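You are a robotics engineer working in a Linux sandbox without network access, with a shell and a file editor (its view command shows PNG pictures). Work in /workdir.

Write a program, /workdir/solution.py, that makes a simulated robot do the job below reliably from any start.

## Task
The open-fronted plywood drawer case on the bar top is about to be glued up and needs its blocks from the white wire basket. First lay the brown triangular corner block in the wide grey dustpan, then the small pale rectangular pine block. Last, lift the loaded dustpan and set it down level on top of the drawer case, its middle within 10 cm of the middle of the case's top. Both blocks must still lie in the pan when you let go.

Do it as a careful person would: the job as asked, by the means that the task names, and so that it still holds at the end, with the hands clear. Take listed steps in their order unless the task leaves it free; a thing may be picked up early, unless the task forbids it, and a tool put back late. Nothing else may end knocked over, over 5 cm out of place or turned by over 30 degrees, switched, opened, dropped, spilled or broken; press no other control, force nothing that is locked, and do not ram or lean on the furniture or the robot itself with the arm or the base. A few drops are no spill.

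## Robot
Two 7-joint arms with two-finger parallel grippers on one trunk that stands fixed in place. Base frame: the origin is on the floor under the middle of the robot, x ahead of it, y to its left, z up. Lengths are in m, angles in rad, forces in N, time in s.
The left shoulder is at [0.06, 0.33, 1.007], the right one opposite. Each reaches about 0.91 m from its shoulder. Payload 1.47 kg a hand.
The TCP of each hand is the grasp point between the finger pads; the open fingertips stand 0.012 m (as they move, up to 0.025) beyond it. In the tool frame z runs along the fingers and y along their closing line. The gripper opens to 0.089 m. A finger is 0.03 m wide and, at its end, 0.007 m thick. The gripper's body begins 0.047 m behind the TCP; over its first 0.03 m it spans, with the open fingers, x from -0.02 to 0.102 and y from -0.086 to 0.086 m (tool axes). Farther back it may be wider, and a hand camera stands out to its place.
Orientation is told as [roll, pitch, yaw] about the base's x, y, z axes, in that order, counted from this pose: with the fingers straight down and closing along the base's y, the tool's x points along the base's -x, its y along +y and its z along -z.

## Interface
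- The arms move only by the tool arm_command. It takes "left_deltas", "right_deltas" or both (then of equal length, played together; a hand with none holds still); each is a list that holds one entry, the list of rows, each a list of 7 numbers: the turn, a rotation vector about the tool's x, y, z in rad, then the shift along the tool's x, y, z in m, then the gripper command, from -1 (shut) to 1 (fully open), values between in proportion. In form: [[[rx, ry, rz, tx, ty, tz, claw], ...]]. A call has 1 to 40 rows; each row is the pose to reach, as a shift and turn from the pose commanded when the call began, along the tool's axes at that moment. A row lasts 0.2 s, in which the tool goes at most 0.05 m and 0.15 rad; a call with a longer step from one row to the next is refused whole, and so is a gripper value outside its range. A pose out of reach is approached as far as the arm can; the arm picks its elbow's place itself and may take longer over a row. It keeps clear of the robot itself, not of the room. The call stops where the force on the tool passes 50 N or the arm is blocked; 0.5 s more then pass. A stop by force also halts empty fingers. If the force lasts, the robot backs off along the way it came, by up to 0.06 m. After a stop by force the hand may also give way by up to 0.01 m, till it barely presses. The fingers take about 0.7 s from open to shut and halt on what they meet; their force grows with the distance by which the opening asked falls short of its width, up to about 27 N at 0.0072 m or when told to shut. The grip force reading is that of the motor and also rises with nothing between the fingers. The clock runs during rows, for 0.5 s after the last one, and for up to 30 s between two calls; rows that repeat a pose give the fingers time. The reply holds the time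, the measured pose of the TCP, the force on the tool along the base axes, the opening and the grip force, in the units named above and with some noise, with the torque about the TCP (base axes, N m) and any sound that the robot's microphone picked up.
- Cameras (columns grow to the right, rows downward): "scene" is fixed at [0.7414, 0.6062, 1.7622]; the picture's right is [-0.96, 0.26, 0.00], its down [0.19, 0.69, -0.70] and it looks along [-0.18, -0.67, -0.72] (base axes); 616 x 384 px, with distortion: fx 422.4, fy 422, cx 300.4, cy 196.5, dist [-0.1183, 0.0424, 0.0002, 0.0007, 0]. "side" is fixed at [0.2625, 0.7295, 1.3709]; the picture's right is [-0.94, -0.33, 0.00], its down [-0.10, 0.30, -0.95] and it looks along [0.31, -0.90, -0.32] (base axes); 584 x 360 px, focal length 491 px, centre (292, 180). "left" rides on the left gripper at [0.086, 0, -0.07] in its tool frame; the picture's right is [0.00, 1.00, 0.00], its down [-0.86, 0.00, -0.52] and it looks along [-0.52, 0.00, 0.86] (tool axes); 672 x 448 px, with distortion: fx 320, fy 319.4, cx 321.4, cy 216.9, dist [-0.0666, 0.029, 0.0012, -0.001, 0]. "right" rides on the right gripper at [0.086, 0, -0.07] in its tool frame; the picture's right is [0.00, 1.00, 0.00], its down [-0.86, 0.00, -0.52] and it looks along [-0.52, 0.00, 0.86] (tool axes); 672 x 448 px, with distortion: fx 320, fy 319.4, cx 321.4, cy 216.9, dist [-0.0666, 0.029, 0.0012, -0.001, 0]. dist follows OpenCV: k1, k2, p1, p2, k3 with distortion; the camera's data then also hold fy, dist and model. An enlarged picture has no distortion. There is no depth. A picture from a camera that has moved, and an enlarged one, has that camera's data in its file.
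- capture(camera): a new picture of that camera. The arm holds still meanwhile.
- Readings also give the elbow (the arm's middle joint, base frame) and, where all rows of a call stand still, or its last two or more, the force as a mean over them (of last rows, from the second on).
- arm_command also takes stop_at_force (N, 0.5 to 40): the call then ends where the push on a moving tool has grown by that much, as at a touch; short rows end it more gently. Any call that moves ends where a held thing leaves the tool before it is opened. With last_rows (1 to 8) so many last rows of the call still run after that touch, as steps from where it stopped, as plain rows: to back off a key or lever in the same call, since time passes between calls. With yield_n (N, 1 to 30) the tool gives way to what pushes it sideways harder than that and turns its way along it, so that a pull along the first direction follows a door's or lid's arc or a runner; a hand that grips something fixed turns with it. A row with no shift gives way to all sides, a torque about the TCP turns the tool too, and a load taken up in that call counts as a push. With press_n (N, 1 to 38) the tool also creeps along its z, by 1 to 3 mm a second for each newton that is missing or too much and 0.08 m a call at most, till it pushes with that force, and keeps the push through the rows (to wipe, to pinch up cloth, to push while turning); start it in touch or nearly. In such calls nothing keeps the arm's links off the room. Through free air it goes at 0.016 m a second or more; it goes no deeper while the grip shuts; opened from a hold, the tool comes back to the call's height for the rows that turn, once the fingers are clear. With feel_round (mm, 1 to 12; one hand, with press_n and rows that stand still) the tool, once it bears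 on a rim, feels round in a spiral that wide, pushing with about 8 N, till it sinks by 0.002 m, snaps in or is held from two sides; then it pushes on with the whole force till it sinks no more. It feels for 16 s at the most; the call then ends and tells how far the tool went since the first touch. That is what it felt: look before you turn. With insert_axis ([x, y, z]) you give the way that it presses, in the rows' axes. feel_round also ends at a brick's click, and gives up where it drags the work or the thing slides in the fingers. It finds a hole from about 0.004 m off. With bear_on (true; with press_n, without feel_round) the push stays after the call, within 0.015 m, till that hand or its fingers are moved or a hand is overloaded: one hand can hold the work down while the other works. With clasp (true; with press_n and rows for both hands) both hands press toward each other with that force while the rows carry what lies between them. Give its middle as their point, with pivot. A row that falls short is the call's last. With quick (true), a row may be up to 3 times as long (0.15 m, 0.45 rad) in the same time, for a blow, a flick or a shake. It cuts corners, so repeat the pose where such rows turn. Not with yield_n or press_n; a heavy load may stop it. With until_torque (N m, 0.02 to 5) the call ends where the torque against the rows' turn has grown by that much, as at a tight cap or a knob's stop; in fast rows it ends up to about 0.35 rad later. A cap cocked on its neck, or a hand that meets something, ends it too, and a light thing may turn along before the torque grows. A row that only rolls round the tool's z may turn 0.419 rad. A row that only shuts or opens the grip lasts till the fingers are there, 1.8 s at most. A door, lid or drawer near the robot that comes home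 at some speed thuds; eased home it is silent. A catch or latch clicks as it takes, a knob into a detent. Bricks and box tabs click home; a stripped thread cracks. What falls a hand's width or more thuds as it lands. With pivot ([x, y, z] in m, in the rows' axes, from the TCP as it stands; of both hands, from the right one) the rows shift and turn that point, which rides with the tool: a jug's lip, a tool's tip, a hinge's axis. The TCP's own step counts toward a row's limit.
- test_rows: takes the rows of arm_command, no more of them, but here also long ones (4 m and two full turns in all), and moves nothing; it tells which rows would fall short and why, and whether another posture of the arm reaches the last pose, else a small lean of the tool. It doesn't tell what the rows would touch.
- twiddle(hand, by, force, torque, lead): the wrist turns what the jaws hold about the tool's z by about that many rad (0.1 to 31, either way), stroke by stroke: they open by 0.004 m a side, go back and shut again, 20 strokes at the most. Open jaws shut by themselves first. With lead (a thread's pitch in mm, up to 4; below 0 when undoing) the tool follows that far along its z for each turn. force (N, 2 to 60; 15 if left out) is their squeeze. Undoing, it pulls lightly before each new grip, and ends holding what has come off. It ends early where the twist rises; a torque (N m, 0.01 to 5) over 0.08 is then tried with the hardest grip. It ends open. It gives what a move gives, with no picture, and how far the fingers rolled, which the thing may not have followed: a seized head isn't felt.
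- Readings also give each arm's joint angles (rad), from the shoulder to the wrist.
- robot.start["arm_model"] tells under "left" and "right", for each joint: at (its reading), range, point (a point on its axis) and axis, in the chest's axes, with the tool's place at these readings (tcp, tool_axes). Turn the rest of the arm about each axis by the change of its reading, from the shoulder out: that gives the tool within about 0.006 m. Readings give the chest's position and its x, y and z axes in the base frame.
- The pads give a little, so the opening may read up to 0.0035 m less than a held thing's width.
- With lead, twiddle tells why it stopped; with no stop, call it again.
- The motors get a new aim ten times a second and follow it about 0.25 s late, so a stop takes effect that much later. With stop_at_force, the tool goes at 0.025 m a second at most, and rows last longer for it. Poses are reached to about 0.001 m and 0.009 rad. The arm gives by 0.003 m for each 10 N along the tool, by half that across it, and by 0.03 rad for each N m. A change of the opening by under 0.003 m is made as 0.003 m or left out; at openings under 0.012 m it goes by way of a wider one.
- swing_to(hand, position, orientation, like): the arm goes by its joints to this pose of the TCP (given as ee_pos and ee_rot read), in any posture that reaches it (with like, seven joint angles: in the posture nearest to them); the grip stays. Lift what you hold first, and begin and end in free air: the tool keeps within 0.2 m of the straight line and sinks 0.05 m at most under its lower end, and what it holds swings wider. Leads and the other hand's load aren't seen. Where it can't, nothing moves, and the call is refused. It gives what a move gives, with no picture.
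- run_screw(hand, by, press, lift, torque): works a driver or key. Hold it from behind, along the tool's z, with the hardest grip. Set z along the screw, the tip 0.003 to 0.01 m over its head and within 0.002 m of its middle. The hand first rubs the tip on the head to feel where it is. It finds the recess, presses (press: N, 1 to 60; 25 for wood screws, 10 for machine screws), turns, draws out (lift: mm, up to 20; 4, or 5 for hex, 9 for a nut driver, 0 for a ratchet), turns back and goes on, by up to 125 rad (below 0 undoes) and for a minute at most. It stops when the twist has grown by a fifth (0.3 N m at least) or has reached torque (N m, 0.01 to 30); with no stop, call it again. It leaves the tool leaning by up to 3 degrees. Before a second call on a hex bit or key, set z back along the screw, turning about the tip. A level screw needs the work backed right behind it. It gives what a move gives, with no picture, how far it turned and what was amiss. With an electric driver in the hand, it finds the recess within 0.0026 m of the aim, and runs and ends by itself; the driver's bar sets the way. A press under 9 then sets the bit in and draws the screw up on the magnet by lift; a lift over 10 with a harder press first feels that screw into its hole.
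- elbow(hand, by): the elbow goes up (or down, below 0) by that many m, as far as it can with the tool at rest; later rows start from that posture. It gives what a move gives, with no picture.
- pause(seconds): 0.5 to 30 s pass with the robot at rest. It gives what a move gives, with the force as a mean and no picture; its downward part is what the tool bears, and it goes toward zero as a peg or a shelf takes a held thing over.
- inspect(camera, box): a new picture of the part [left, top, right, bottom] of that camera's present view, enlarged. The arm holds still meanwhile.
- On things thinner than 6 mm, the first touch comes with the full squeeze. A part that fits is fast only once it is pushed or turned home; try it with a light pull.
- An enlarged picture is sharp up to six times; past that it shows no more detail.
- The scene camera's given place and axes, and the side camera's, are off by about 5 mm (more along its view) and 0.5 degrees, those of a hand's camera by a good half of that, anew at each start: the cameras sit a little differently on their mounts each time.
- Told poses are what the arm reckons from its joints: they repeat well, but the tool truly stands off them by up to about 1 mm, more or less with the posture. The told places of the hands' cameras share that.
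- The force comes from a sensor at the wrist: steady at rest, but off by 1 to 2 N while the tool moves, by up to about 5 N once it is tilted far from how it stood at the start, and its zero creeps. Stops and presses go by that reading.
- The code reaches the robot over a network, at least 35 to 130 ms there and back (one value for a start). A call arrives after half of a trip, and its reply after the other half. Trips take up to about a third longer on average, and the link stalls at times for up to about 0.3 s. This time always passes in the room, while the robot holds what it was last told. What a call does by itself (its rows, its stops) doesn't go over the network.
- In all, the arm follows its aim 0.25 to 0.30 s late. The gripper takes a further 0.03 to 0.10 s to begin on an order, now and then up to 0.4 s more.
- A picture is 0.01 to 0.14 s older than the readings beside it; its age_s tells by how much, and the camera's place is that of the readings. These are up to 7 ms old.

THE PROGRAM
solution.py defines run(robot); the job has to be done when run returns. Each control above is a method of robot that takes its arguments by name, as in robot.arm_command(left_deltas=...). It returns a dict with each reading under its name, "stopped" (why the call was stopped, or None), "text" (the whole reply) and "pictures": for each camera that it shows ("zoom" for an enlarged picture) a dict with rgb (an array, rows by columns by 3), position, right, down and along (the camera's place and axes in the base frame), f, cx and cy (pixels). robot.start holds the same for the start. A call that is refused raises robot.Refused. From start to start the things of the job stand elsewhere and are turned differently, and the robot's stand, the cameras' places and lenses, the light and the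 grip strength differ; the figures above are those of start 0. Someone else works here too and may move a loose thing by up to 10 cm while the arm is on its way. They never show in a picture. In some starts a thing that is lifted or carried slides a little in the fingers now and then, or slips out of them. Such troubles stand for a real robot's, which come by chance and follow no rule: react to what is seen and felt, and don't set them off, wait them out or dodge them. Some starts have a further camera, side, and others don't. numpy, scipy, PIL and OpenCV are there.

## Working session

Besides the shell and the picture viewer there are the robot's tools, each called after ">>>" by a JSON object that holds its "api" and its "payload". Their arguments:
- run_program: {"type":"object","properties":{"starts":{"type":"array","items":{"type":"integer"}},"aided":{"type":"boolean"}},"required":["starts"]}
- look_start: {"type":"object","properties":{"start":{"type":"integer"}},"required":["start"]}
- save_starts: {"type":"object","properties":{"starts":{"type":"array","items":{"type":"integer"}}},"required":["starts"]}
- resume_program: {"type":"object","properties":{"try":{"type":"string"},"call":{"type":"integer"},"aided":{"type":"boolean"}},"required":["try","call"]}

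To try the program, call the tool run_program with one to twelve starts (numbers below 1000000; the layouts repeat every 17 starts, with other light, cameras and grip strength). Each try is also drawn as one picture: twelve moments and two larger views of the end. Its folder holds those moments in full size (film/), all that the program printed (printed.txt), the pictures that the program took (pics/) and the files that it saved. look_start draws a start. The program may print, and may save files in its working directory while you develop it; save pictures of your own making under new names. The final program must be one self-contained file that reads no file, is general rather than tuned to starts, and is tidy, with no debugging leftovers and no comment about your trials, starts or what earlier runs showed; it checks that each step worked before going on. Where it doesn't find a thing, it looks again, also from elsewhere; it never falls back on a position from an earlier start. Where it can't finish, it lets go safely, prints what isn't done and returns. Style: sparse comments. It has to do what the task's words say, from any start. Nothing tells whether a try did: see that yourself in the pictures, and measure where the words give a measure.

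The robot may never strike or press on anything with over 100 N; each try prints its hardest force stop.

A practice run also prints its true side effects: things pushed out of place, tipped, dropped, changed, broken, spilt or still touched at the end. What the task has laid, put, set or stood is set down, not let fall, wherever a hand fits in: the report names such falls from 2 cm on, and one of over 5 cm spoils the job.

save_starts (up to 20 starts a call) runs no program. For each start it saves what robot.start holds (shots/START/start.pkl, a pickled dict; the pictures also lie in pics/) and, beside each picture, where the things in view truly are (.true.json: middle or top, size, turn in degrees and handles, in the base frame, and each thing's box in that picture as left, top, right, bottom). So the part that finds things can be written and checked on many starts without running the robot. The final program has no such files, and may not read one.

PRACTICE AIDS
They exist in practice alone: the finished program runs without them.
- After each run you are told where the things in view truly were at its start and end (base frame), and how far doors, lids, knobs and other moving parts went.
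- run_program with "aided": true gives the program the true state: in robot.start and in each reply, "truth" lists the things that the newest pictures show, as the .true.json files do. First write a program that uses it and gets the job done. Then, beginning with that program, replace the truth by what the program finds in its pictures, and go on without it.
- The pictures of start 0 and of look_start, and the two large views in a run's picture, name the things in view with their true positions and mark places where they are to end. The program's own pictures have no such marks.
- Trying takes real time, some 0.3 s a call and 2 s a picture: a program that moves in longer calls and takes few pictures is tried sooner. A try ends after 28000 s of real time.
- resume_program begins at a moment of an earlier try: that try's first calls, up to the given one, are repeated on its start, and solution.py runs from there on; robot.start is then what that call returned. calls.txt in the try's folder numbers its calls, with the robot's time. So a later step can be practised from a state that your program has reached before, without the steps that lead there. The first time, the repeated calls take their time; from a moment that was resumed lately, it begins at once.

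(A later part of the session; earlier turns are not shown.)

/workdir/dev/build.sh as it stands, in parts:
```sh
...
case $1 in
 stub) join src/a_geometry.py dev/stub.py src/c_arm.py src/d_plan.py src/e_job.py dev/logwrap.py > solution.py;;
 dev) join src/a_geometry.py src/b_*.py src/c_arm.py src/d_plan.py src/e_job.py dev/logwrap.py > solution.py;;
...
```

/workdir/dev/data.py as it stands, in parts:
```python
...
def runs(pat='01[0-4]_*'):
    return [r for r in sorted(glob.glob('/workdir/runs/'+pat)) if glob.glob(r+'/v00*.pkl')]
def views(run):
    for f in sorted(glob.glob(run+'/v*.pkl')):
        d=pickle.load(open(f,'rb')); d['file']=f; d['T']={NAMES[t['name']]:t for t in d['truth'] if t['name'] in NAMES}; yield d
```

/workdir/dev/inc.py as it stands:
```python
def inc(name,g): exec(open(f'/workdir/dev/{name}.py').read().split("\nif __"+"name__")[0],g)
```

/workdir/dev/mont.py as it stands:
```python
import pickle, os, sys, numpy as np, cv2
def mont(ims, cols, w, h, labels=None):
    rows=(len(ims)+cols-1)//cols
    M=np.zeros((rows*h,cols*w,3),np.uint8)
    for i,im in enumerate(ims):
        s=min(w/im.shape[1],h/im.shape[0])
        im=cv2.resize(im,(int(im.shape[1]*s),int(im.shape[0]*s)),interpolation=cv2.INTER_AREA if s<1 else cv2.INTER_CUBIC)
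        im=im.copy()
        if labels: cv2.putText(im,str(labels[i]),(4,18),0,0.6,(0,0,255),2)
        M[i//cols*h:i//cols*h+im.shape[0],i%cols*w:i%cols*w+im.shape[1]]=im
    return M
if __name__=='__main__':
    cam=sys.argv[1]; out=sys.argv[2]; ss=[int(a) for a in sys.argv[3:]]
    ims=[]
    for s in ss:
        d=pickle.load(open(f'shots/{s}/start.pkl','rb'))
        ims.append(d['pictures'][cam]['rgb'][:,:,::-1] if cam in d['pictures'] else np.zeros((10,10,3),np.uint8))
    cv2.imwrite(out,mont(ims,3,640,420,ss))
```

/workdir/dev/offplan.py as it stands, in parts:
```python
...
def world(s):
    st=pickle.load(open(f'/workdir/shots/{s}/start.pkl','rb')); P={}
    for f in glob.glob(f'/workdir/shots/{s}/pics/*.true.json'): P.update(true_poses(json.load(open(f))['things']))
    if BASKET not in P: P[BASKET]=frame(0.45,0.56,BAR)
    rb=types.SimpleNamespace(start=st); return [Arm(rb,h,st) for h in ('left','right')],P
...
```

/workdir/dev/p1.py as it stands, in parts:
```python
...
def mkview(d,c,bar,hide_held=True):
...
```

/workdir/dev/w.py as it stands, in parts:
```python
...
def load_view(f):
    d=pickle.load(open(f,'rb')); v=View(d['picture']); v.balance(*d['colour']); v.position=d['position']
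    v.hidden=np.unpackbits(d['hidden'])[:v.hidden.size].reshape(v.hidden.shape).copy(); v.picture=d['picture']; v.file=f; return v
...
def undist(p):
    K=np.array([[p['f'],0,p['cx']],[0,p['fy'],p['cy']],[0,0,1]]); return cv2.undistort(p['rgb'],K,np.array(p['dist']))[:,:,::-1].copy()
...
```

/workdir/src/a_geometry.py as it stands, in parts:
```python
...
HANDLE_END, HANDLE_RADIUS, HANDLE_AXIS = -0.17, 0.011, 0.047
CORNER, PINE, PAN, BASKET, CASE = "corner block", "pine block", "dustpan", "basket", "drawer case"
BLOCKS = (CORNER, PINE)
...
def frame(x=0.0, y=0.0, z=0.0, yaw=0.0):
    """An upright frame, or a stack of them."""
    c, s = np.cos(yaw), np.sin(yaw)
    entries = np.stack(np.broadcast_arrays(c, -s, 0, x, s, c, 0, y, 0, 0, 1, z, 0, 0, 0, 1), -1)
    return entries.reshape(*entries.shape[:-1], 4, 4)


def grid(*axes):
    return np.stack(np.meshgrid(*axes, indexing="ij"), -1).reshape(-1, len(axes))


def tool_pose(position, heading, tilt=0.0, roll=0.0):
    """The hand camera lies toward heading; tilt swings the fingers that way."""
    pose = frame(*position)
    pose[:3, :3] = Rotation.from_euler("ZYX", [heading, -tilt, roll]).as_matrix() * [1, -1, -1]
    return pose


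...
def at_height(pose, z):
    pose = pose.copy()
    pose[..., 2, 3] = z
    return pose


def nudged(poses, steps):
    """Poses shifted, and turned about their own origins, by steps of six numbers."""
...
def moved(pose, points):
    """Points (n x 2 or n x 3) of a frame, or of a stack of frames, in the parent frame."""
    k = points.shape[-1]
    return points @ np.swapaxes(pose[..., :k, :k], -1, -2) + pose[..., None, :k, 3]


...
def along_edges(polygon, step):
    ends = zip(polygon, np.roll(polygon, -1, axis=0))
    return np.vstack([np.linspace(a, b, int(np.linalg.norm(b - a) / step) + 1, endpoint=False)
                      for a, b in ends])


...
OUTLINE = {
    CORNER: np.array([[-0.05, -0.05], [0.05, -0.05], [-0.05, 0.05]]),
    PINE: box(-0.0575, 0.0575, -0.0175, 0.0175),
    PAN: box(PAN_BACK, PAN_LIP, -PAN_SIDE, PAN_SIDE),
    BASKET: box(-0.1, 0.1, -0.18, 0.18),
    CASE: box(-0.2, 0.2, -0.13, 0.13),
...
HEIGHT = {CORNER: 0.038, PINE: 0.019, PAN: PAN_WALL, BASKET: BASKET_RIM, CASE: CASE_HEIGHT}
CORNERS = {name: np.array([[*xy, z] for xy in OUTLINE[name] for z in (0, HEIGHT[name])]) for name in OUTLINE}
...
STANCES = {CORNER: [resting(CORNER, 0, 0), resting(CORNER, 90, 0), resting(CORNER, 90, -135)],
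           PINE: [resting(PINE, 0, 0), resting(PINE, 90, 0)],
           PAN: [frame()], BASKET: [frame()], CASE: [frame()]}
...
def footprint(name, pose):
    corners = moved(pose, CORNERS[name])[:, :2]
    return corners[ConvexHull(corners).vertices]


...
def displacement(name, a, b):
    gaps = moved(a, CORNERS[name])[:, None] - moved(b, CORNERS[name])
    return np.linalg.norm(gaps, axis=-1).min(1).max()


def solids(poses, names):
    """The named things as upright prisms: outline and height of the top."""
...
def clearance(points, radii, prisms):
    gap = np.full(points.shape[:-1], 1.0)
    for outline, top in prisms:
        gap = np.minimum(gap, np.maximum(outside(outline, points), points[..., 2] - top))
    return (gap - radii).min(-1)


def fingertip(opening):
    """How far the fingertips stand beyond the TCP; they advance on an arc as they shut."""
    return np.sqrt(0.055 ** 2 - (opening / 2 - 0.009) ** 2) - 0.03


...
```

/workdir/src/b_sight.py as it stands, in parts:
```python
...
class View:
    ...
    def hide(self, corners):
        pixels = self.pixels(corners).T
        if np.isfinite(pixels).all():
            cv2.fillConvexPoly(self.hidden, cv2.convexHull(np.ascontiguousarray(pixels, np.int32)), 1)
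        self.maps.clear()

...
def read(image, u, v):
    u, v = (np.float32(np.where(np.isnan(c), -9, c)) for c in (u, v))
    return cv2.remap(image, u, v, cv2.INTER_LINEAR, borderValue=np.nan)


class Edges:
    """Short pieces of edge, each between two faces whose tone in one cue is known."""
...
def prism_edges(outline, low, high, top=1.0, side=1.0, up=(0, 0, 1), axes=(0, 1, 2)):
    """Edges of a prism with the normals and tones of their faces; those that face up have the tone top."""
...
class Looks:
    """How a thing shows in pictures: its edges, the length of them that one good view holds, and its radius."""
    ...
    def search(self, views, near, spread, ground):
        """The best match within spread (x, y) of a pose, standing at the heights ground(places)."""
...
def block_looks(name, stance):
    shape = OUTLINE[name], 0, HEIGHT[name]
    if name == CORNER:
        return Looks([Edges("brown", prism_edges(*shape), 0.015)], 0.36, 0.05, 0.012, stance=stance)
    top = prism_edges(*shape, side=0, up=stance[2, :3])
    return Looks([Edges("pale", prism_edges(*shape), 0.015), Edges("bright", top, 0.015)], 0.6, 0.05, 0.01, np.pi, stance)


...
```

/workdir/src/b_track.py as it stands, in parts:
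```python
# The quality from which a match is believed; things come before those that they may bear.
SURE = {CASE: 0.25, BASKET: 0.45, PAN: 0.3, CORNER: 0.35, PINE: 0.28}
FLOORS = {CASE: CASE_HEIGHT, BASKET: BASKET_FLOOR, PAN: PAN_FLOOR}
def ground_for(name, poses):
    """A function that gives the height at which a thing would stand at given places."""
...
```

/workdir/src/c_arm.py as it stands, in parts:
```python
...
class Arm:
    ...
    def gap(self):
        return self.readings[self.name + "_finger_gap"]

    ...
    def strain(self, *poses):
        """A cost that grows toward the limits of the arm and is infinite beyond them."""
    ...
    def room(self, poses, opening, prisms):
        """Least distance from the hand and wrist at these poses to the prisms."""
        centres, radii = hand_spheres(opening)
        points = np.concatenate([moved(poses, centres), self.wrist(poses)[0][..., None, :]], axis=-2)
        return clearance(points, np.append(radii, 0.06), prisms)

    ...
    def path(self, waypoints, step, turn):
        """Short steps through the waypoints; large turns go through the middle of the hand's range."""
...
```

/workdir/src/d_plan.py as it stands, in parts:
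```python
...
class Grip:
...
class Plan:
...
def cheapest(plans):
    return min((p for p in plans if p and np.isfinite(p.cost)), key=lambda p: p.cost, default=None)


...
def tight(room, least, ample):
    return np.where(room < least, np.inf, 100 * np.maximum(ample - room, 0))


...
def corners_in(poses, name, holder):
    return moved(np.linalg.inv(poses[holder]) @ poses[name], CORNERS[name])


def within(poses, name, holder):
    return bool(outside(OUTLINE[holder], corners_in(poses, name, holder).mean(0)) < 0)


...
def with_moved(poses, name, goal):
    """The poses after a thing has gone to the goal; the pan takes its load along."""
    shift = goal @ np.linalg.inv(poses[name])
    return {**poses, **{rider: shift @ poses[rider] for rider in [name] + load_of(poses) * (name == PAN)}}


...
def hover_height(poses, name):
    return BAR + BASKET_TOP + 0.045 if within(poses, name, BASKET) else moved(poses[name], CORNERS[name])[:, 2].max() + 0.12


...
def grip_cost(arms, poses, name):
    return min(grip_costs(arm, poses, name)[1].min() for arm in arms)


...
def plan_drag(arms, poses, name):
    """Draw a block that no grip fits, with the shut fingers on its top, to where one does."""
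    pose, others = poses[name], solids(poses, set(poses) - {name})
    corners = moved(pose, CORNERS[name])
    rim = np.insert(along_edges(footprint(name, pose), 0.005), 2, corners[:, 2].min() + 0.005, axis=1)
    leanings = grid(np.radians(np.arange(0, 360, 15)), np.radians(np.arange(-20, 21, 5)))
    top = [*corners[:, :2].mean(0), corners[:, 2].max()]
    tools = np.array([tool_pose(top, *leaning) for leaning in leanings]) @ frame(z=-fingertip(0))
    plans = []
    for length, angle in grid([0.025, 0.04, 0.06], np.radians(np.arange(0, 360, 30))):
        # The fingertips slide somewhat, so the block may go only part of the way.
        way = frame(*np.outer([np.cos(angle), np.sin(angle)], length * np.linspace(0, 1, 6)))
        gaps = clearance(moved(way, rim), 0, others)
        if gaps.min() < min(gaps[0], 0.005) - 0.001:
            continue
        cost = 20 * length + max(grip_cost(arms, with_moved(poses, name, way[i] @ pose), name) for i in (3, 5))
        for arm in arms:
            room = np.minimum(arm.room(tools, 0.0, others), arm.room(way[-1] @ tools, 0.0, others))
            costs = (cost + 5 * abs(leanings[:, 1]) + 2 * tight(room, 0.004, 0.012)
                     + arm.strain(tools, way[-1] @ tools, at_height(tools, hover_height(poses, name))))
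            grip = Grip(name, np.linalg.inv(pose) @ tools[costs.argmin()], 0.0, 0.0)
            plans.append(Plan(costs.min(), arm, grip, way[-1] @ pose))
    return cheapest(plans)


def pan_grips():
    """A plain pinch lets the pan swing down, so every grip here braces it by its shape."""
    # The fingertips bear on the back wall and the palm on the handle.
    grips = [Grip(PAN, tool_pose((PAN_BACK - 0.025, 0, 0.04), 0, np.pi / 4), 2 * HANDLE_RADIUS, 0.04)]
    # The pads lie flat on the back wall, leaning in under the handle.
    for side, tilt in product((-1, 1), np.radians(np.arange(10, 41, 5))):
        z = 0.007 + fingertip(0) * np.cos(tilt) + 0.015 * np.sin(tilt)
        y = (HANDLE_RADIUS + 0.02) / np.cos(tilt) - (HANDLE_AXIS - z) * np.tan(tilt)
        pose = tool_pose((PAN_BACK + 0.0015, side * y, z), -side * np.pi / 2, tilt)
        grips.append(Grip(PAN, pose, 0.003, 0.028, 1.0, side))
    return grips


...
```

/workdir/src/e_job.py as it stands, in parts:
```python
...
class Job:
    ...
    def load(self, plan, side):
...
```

```bash
cd /workdir; cat > dev/wallpush.py <<'E'
import re,glob,sys,numpy as np
for f in sorted(glob.glob('/workdir/runs/'+sys.argv[1]+'/log.txt')):
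    calls=[]; 
    for l in open(f):
        if l[0].isdigit(): calls.append([l,[]])
        elif '~ dustpan' in l and calls: calls[-1][1].append(l.strip())
    for i,(l,m) in enumerate(calls):
        g=re.search(r'gap(\S+)',l)
        if g and 'sf5' in l and ' n13 ' in l and abs(float(g[1])-0.028)<0.002 or g and 'sf5' in l and ' n13 ' in l and abs(float(g[1])-0.04)<0.002:
            print(f[14:25],l.split()[0],re.search(r'r\[[^]]*\]',l)[0],g[1],'STOP' if 'stopped' in l else '',[x[10:50] for x in m],[x[10:50] for x in calls[i+1][1]])
E
python3 dev/wallpush.py '01[3-7]*'
```

```text
013_start18 69 r[   0.   20. -170.] 0.0281  [] ['[0.417, -0.459, 0.927] yaw -80.0 tilt 0 ']
013_start21 70 r[  0.  45. 178.] 0.04  ['[0.429, 0.069, 0.927] yaw -2.0 tilt 0 z '] []
013_start22 13 r[   0.   10. -173.] 0.028  [] ['[0.507, -0.094, 0.927] yaw -83.0 tilt 0 ']
013_start22 100 r[  0.  45. 172.] 0.04  ['[0.474, -0.054, 0.927] yaw -8.0 tilt 0 z'] ['[0.476, -0.055, 0.927] yaw -8.0 tilt 0 z']
014_start23 105 r[  0.  45. -80.] 0.0404  ['[0.48, -0.188, 0.927] yaw 100.0 tilt 0 z'] []
014_start24 81 r[   0.   45. -103.] 0.0405  ['[0.474, -0.264, 0.927] yaw 77.0 tilt 0 z'] []
014_start25 69 r[  0.  45. -90.] 0.0403  ['[0.52, -0.274, 0.927] yaw 90.0 tilt 0 z '] []
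014_start27 14 r[  0.  45. -90.] 0.0403  ['[0.57, -0.374, 0.927] yaw 90.0 tilt 0 z '] []
014_start27 101 r[ -0.  45. -90.] 0.0403  ['[0.551, -0.251, 0.927] yaw 90.0 tilt 0 z'] []
014_start29 69 r[   0.   45. -173.] 0.04  ['[0.437, -0.011, 0.927] yaw 7.0 tilt 0 z '] ['[0.439, -0.012, 0.927] yaw 7.0 tilt 0 z ']
014_start31 13 r[ -0.  45. 115.] 0.0404  ['[0.534, -0.25, 0.927] yaw -65.0 tilt 0 z'] ['[0.536, -0.25, 0.927] yaw -65.0 tilt 0 z']
014_start32 69 r[  0.  40. -83.] 0.0279  [] ['[0.415, -0.468, 0.927] yaw 7.0 tilt 0 z ']
016_start34 17 r[   0.   45. -107.] 0.0403  ['[0.523, -0.416, 0.927] yaw 73.0 tilt 0 z'] []
016_start34 109 r[  0.  45. -92.] 0.04  ['[0.52, -0.249, 0.927] yaw 89.0 tilt 0 z '] []
016_start36 84 r[  0.  45. -86.] 0.0403  ['[0.503, -0.124, 0.927] yaw 94.0 tilt 0 z'] ['[0.501, -0.123, 0.927] yaw 94.0 tilt 0 z']
017_start26 238 r[ -0.  40. -84.] 0.0276 STOP ['[0.549, -0.205, 0.927] yaw -172.0 tilt 0'] []
017_start26 259 r[  0.  40. -82.] 0.0284  ['[0.547, -0.199, 0.927] yaw -171.0 tilt 0'] []
```

```bash
cd /workdir; python3 - <<'E'
import sys; sys.argv=['x']; exec(open('dev/w.py').read().split("if __name__")[0])
fs=sorted(glob.glob('runs/017_start26/w23[2-4]*right.pkl')+glob.glob('runs/016_start36/w0[89]*right.pkl')+glob.glob('runs/017_start18/w01[0-9]*right.pkl')); print(fs)
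ims=[undist(load_view(f).picture) for f in fs]
cv2.imwrite('dev/m1.png',mont(ims[:6],3,660,440,[f[5:] for f in fs]))
E
```

```text
['runs/016_start36/w081_right.pkl', 'runs/016_start36/w088_right.pkl', 'runs/016_start36/w092_right.pkl', 'runs/017_start18/w012_right.pkl', 'runs/017_start18/w014_right.pkl', 'runs/017_start26/w232_right.pkl', 'runs/017_start26/w234_right.pkl']
```

View /workdir/dev/m1.png

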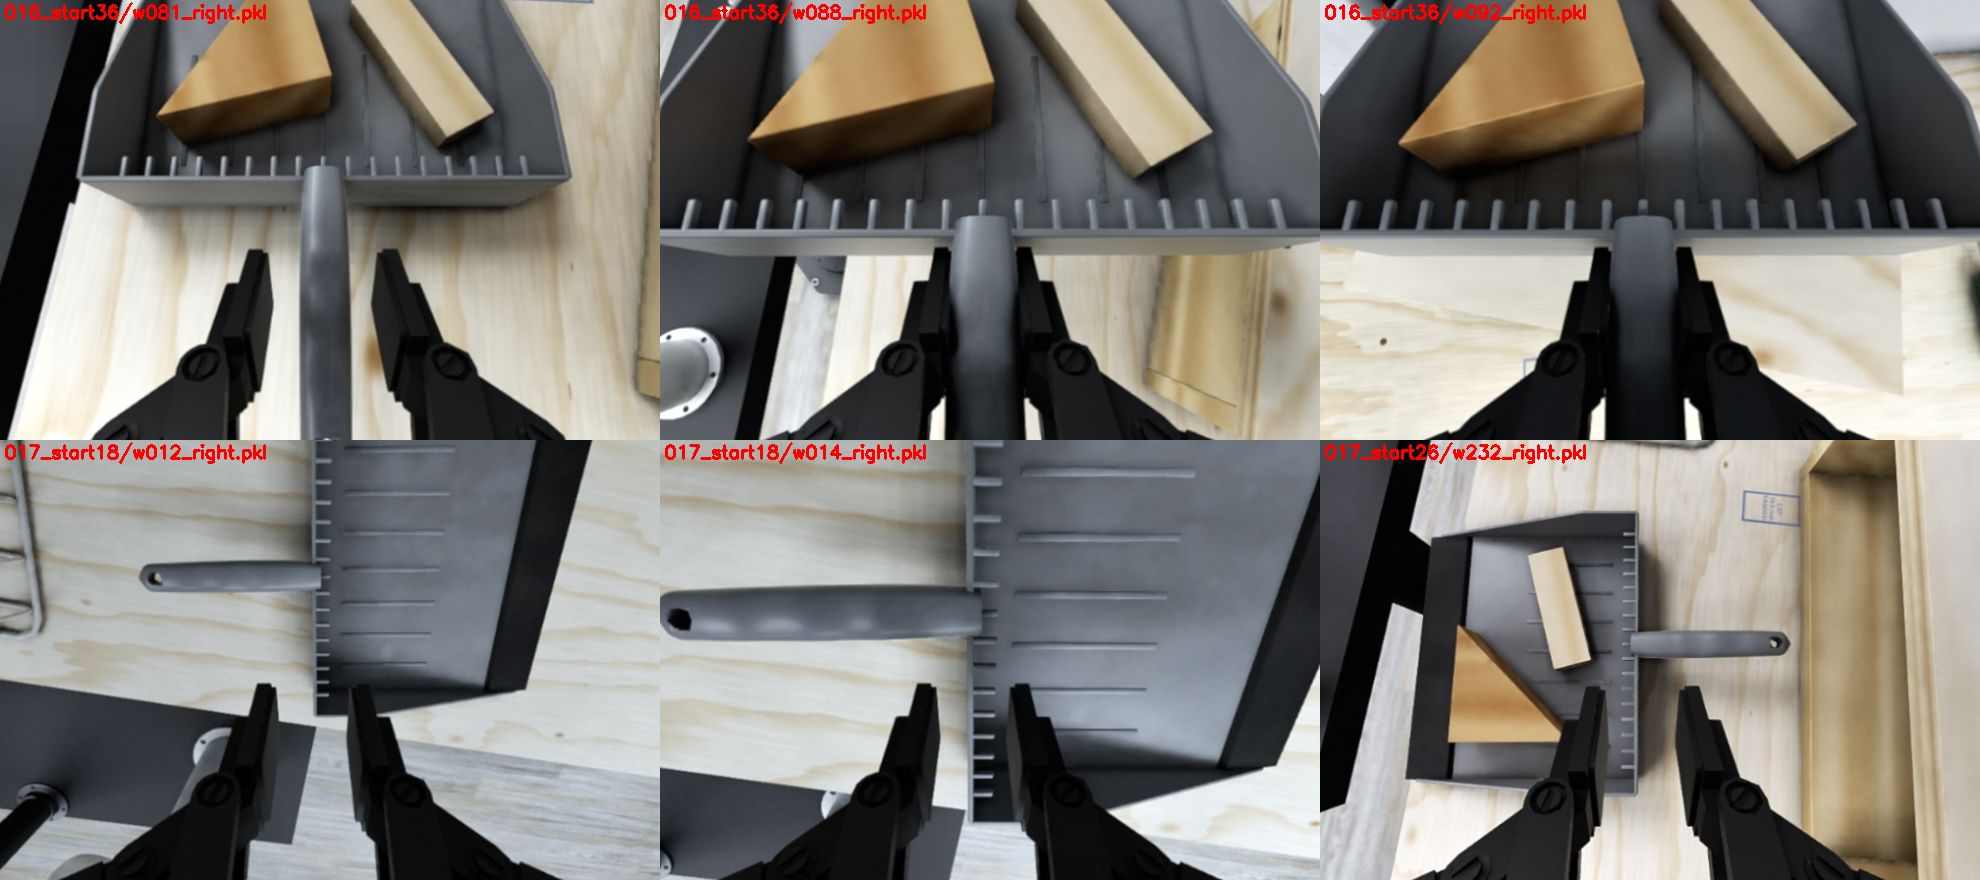

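```bash
cd /workdir; python3 - <<'E'
p='src/d_plan.py'; s=open(p).read()
s=s.replace("""        y = (HANDLE_RADIUS + 0.02) / np.cos(tilt) - (HANDLE_AXIS - z) * np.tan(tilt)
""","""        y = HANDLE_RADIUS + 0.021 / np.cos(tilt) + (z + HANDLE_RADIUS - HANDLE_AXIS) * np.tan(tilt)
""")
old=s[s.index("    leanings = grid("):s.index("def pan_grips")]
new='''    leanings = np.radians(grid(np.arange(0, 360, 15), (-15, 0, 15), np.arange(-30, 31, 6)))
    tools = np.array([tool_pose((*corners[:, :2].mean(0), corners[:, 2].max()), *leaning) for leaning in leanings])
    # The lowest edge of the fingertips goes over the block's centre, or the block would tip.
    tools = tools @ frame(*(np.sign(tools[:, 2, :2].round(3)) * [0.015, 0.007]).T, -fingertip(0))
    plans = []
    for length, angle in grid([0.025, 0.04, 0.06], np.radians(np.arange(0, 360, 30))):
        way = frame(*np.outer([np.cos(angle), np.sin(angle)], length * np.linspace(0, 1, 5)))
        gaps = clearance(moved(way, rim), 0, others)
        # The block lags behind the fingertips and may go only three quarters of the way.
        cost = 20 * length + max(grip_cost(arms, with_moved(poses, name, shift @ pose), name) for shift in way[3:])
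        for arm in arms if np.isfinite(cost) and gaps.min() > min(gaps[0], 0.005) - 0.001 else []:
            ends = np.array([tools, way[-1] @ tools])
            costs = (cost + 4 * abs(leanings[:, 1:]).sum(1) + 2 * tight(arm.room(ends, 0.0, others).min(0), 0.004, 0.012)
                     + arm.strain(*ends, at_height(tools, hover_height(poses, name))))
            grip = Grip(name, np.linalg.inv(pose) @ tools[costs.argmin()], 0.0, 0.0)
            plans.append(Plan(costs.min(), arm, grip, way[-1] @ pose))
    return cheapest(plans)


'''
s=s.replace(old,new); open(p,'w').write(s)
E
cat > dev/pt.py <<'E'
# pine cue tuning: true and false qualities
import sys; sys.path.insert(0,'/workdir/dev')
from inc import inc; inc('p1',globals()); exec(open('/workdir/dev/w.py').read().split("if __name__")[0])
cases=[]
for r in runs('01[14]_*')[::2]:
    bar={}; seen=set()
    for d in views(r):
        if d['tag']=='survey': V=[mkview(d,c,bar) for c in ('left','right')]
        elif d['tag']=='pine': V=[mkview(d,list(d['pictures'])[0],bar)]
        else: continue
        key=(d['tag'],*d['known'][PINE][:3,3].round(2),len(V)==1 and d['file'])
        if key in seen or PINE not in d['T'] or d['T'][PINE].get('tilt',0)>2 or d['known'][PINE][2,3]>0.9 and d['known'][PINE][2,3]<1.0 and d['tag']=='survey' and len(seen)>0: continue
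        seen.add(key); cases.append((d['file'][14:],V,d['known'][PINE],d['known']))
for r in sorted(glob.glob('/workdir/runs/01[6-9]_*')+glob.glob('/workdir/runs/02*')):
    seen=set()
    for f in sorted(glob.glob(r+'/f[0-9]*.pkl')):
        d=pickle.load(open(f,'rb'))
        if d['name']!=PINE or d['true'] is None: continue
        key=(d['fn'],*d['true'][:3,3].round(2),d['fn']!='find' and f)
        if key in seen: continue
        seen.add(key); cases.append((f[14:],[f'{r}/{v}' for v in d['views']],d['true'],d['poses']))
def variant(outset,inset,doubt,bo):
    shape=OUTLINE[PINE],0,HEIGHT[PINE]; st=STANCES[PINE][0]
    return Looks([Edges("pale",prism_edges(*shape),0.015,inset,outset,doubt),Edges("bright",prism_edges(*shape,side=0),0.015,1,bo)],0.6,0.05,0.01,np.pi,st)
VAR={'old':variant(0,1,.3,0),'o4':variant(.004,1,.3,0),'o7':variant(.007,1,.3,0),'o10':variant(.01,1,.3,0),'o7i':variant(.007,1.7,.3,0)}
R={k:[] for k in VAR}; print(len(cases))
for name,V,T,P in cases:
    V=[load_view(v) if isinstance(v,str) else v for v in V]; g=ground_for(PINE,P); res={}
    for k,L in VAR.items():
        m=L.search(V,nudged(T,np.array([.003,.004,0,0,0,.1])),(0.06,0.06),lambda s:T[2,3]); res[k]=[m.quality,displacement(PINE,m.pose,T)*1000]
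    for v in V: c=moved(T,CORNERS[PINE]); v.hide(c+0.3*(c-c.mean(0)))
    for k,L in VAR.items():
        f=L.search(V,*((frame(.65),(.4,.8)) if len(V)>1 else (T,(.11,.11))),g); R[k].append([len(V),*res[k],f.quality])
    for v in V: v.maps.clear()
for k,a in R.items():
    a=np.array(a)
    for n in (1,2,4):
        b=a[a[:,0]==n]; print(k,n,len(b),'true',np.percentile(b[:,1],[0,10,50]).round(2),'err',np.percentile(b[:,2],[50,90,100]).round(0),'false',np.percentile(b[:,3],[50,90,100]).round(2))
E
timeout 570 python3 dev/pt.py
```

```text
52
old 1 20 true [0.42 0.44 0.52] err [2. 3. 5.] false [0.33 0.38 0.46]
old 2 13 true [0.3  0.34 0.41] err [4. 7. 8.] false [0.14 0.25 0.28]
old 4 19 true [0.25 0.35 0.53] err [4. 6. 7.] false [0.16 0.23 0.25]
o4 1 20 true [0.59 0.6  0.64] err [2. 3. 3.] false [0.27 0.37 0.43]
o4 2 13 true [0.41 0.42 0.55] err [3. 6. 7.] false [0.18 0.23 0.26]
o4 4 19 true [0.4  0.49 0.59] err [3. 4. 8.] false [0.18 0.24 0.26]
o7 1 20 true [0.62 0.62 0.66] err [2. 2. 3.] false [0.31 0.45 0.5 ]
o7 2 13 true [0.38 0.5  0.59] err [3. 6. 8.] false [0.16 0.25 0.27]
o7 4 19 true [0.49 0.51 0.62] err [4. 6. 8.] false [0.19 0.25 0.26]
o10 1 20 true [0.56 0.59 0.61] err [2. 3. 3.] false [0.29 0.39 0.51]
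o10 2 13 true [0.41 0.52 0.61] err [3. 6. 9.] false [0.17 0.24 0.26]
o10 4 19 true [0.51 0.52 0.63] err [4. 5. 8.] false [0.2  0.27 0.32]
o7i 1 20 true [0.62 0.62 0.66] err [2. 2. 3.] false [0.27 0.31 0.43]
o7i 2 13 true [0.41 0.51 0.59] err [3. 7. 8.] false [0.19 0.23 0.23]
o7i 4 19 true [0.49 0.53 0.61] err [4. 6. 8.] false [0.21 0.24 0.25]
```

```bash
cd /workdir; python3 - <<'E'
p='src/b_sight.py'; s=open(p).read()
s=s.replace('''    top = prism_edges(*shape, side=0, up=stance[2, :3])
    return Looks([Edges("pale", prism_edges(*shape), 0.015), Edges("bright", top, 0.015)], 0.6, 0.05, 0.01, np.pi, stance)
''','''    # The pine's faint tint spills into its shadow, so only the bright top has sharp edges.
    return Looks([Edges("pale", prism_edges(*shape), 0.015, inset=1.7, outset=0.007),
                  Edges("bright", prism_edges(*shape, side=0, up=stance[2, :3]), 0.015)], 0.6, 0.05, 0.01, np.pi, stance)
''')
open(p,'w').write(s)
p='src/b_track.py'; s=open(p).read()
s=s.replace("PINE: 0.28}","PINE: 0.37}")
open(p,'w').write(s)
E
cat > dev/dragmap.py <<'E'
import sys; sys.path.insert(0,'/workdir/dev'); from inc import inc; inc('offplan',globals())
rng=np.random.default_rng(int(sys.argv[1])); out={}
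for s in [1,2,3,9,14]:
  for name in BLOCKS:
    arms,P=world(s); n=0
    while n<8:
        a=rng.uniform(0,6.28); l=rng.uniform(.03,.1); Q=dict(P); Q[name]=nudged(P[name],np.array([l*np.cos(a),l*np.sin(a),0,0,0,rng.normal()*(.05 if n<6 else 1)]))
        c=moved(Q[name],CORNERS[name]); rim=np.insert(along_edges(footprint(name,Q[name]),.005),2,.905,axis=1)
        if clearance(rim,0,solids(Q,set(Q)-{name}))<0.001 or not within(Q,name,BASKET): continue
        n+=1; res=''
        for b in BLOCKS:
            if b==PINE: Q[CORNER]=P[PAN]@frame(.05,.05,.003)
            if np.isfinite(grip_cost(arms,Q,b)): res+='g'; continue
            t=time.time(); p=plan_drag(arms,Q,b); res+='d' if p else 'X'
            if p: Q[b]=p.goal
            else: print('FAIL',s,b,corners_in(Q,b,BASKET)[::2,:2].round(3).tolist())
        out[name,res]=out.get((name,res),0)+1
print(out)
E
time timeout 570 python3 dev/dragmap.py 0
```

```text
FAIL 1 pine block [[-0.047, 0.135], [0.068, 0.141], [0.066, 0.176], [-0.049, 0.17]]
{('corner block', 'dg'): 15, ('corner block', 'gg'): 25, ('pine block', 'gg'): 28, ('pine block', 'gX'): 1, ('pine block', 'gd'): 11}
real	2m25.227s
user	2m19.128s
sys	0m3.975s
```

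```bash
cd /workdir && ls && ls dev src && wc -l src/* && cat dev/build.sh
```

```text
dev
pics
runs
shots
solution.py
src
start0
dev:
ana.py
base.py
build.sh
cam.py
data.py
dbg.py
dragmap.py
e1.py
e2.py
e3.py
e4.py
e5.py
fake.py
gripmap.py
inc.py
inpan.py
lg.sh
logwrap.py
m1.png
m2.png
mm.py
mont.py
offplan.py
old
ov0.py
p1.py
p2.py
p3.py
p4.py
p5.py
p6.py
p7.py
p8.py
pt.py
q.sh
s1.py
s2.py
s3.py
stub.py
summ.py
t1.py
t2.py
t3.py
vm.py
w.py
wallpush.py
x1.py
x2.py

src:
a_geometry.py
b_sight.py
b_track.py
c_arm.py
d_plan.py
e_job.py
  214 src/a_geometry.py
  209 src/b_sight.py
  135 src/b_track.py
  219 src/c_arm.py
  279 src/d_plan.py
  175 src/e_job.py
 1231 total
#!/bin/bash
# usage: build.sh stub|dev|final
cd /workdir
join() { for f in "$@"; do cat $f; echo; echo; done; }
case $1 in
 stub) join src/a_geometry.py dev/stub.py src/c_arm.py src/d_plan.py src/e_job.py dev/logwrap.py > solution.py;;
 dev) join src/a_geometry.py src/b_*.py src/c_arm.py src/d_plan.py src/e_job.py dev/logwrap.py > solution.py;;
 final) join src/a_geometry.py src/b_*.py src/c_arm.py src/d_plan.py src/e_job.py | sed -e :a -e '/^\n*$/{$d;N;ba' -e '}' > solution.py;;
esac
python3 -m py_compile solution.py && rm -rf __pycache__; wc -l solution.py
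```

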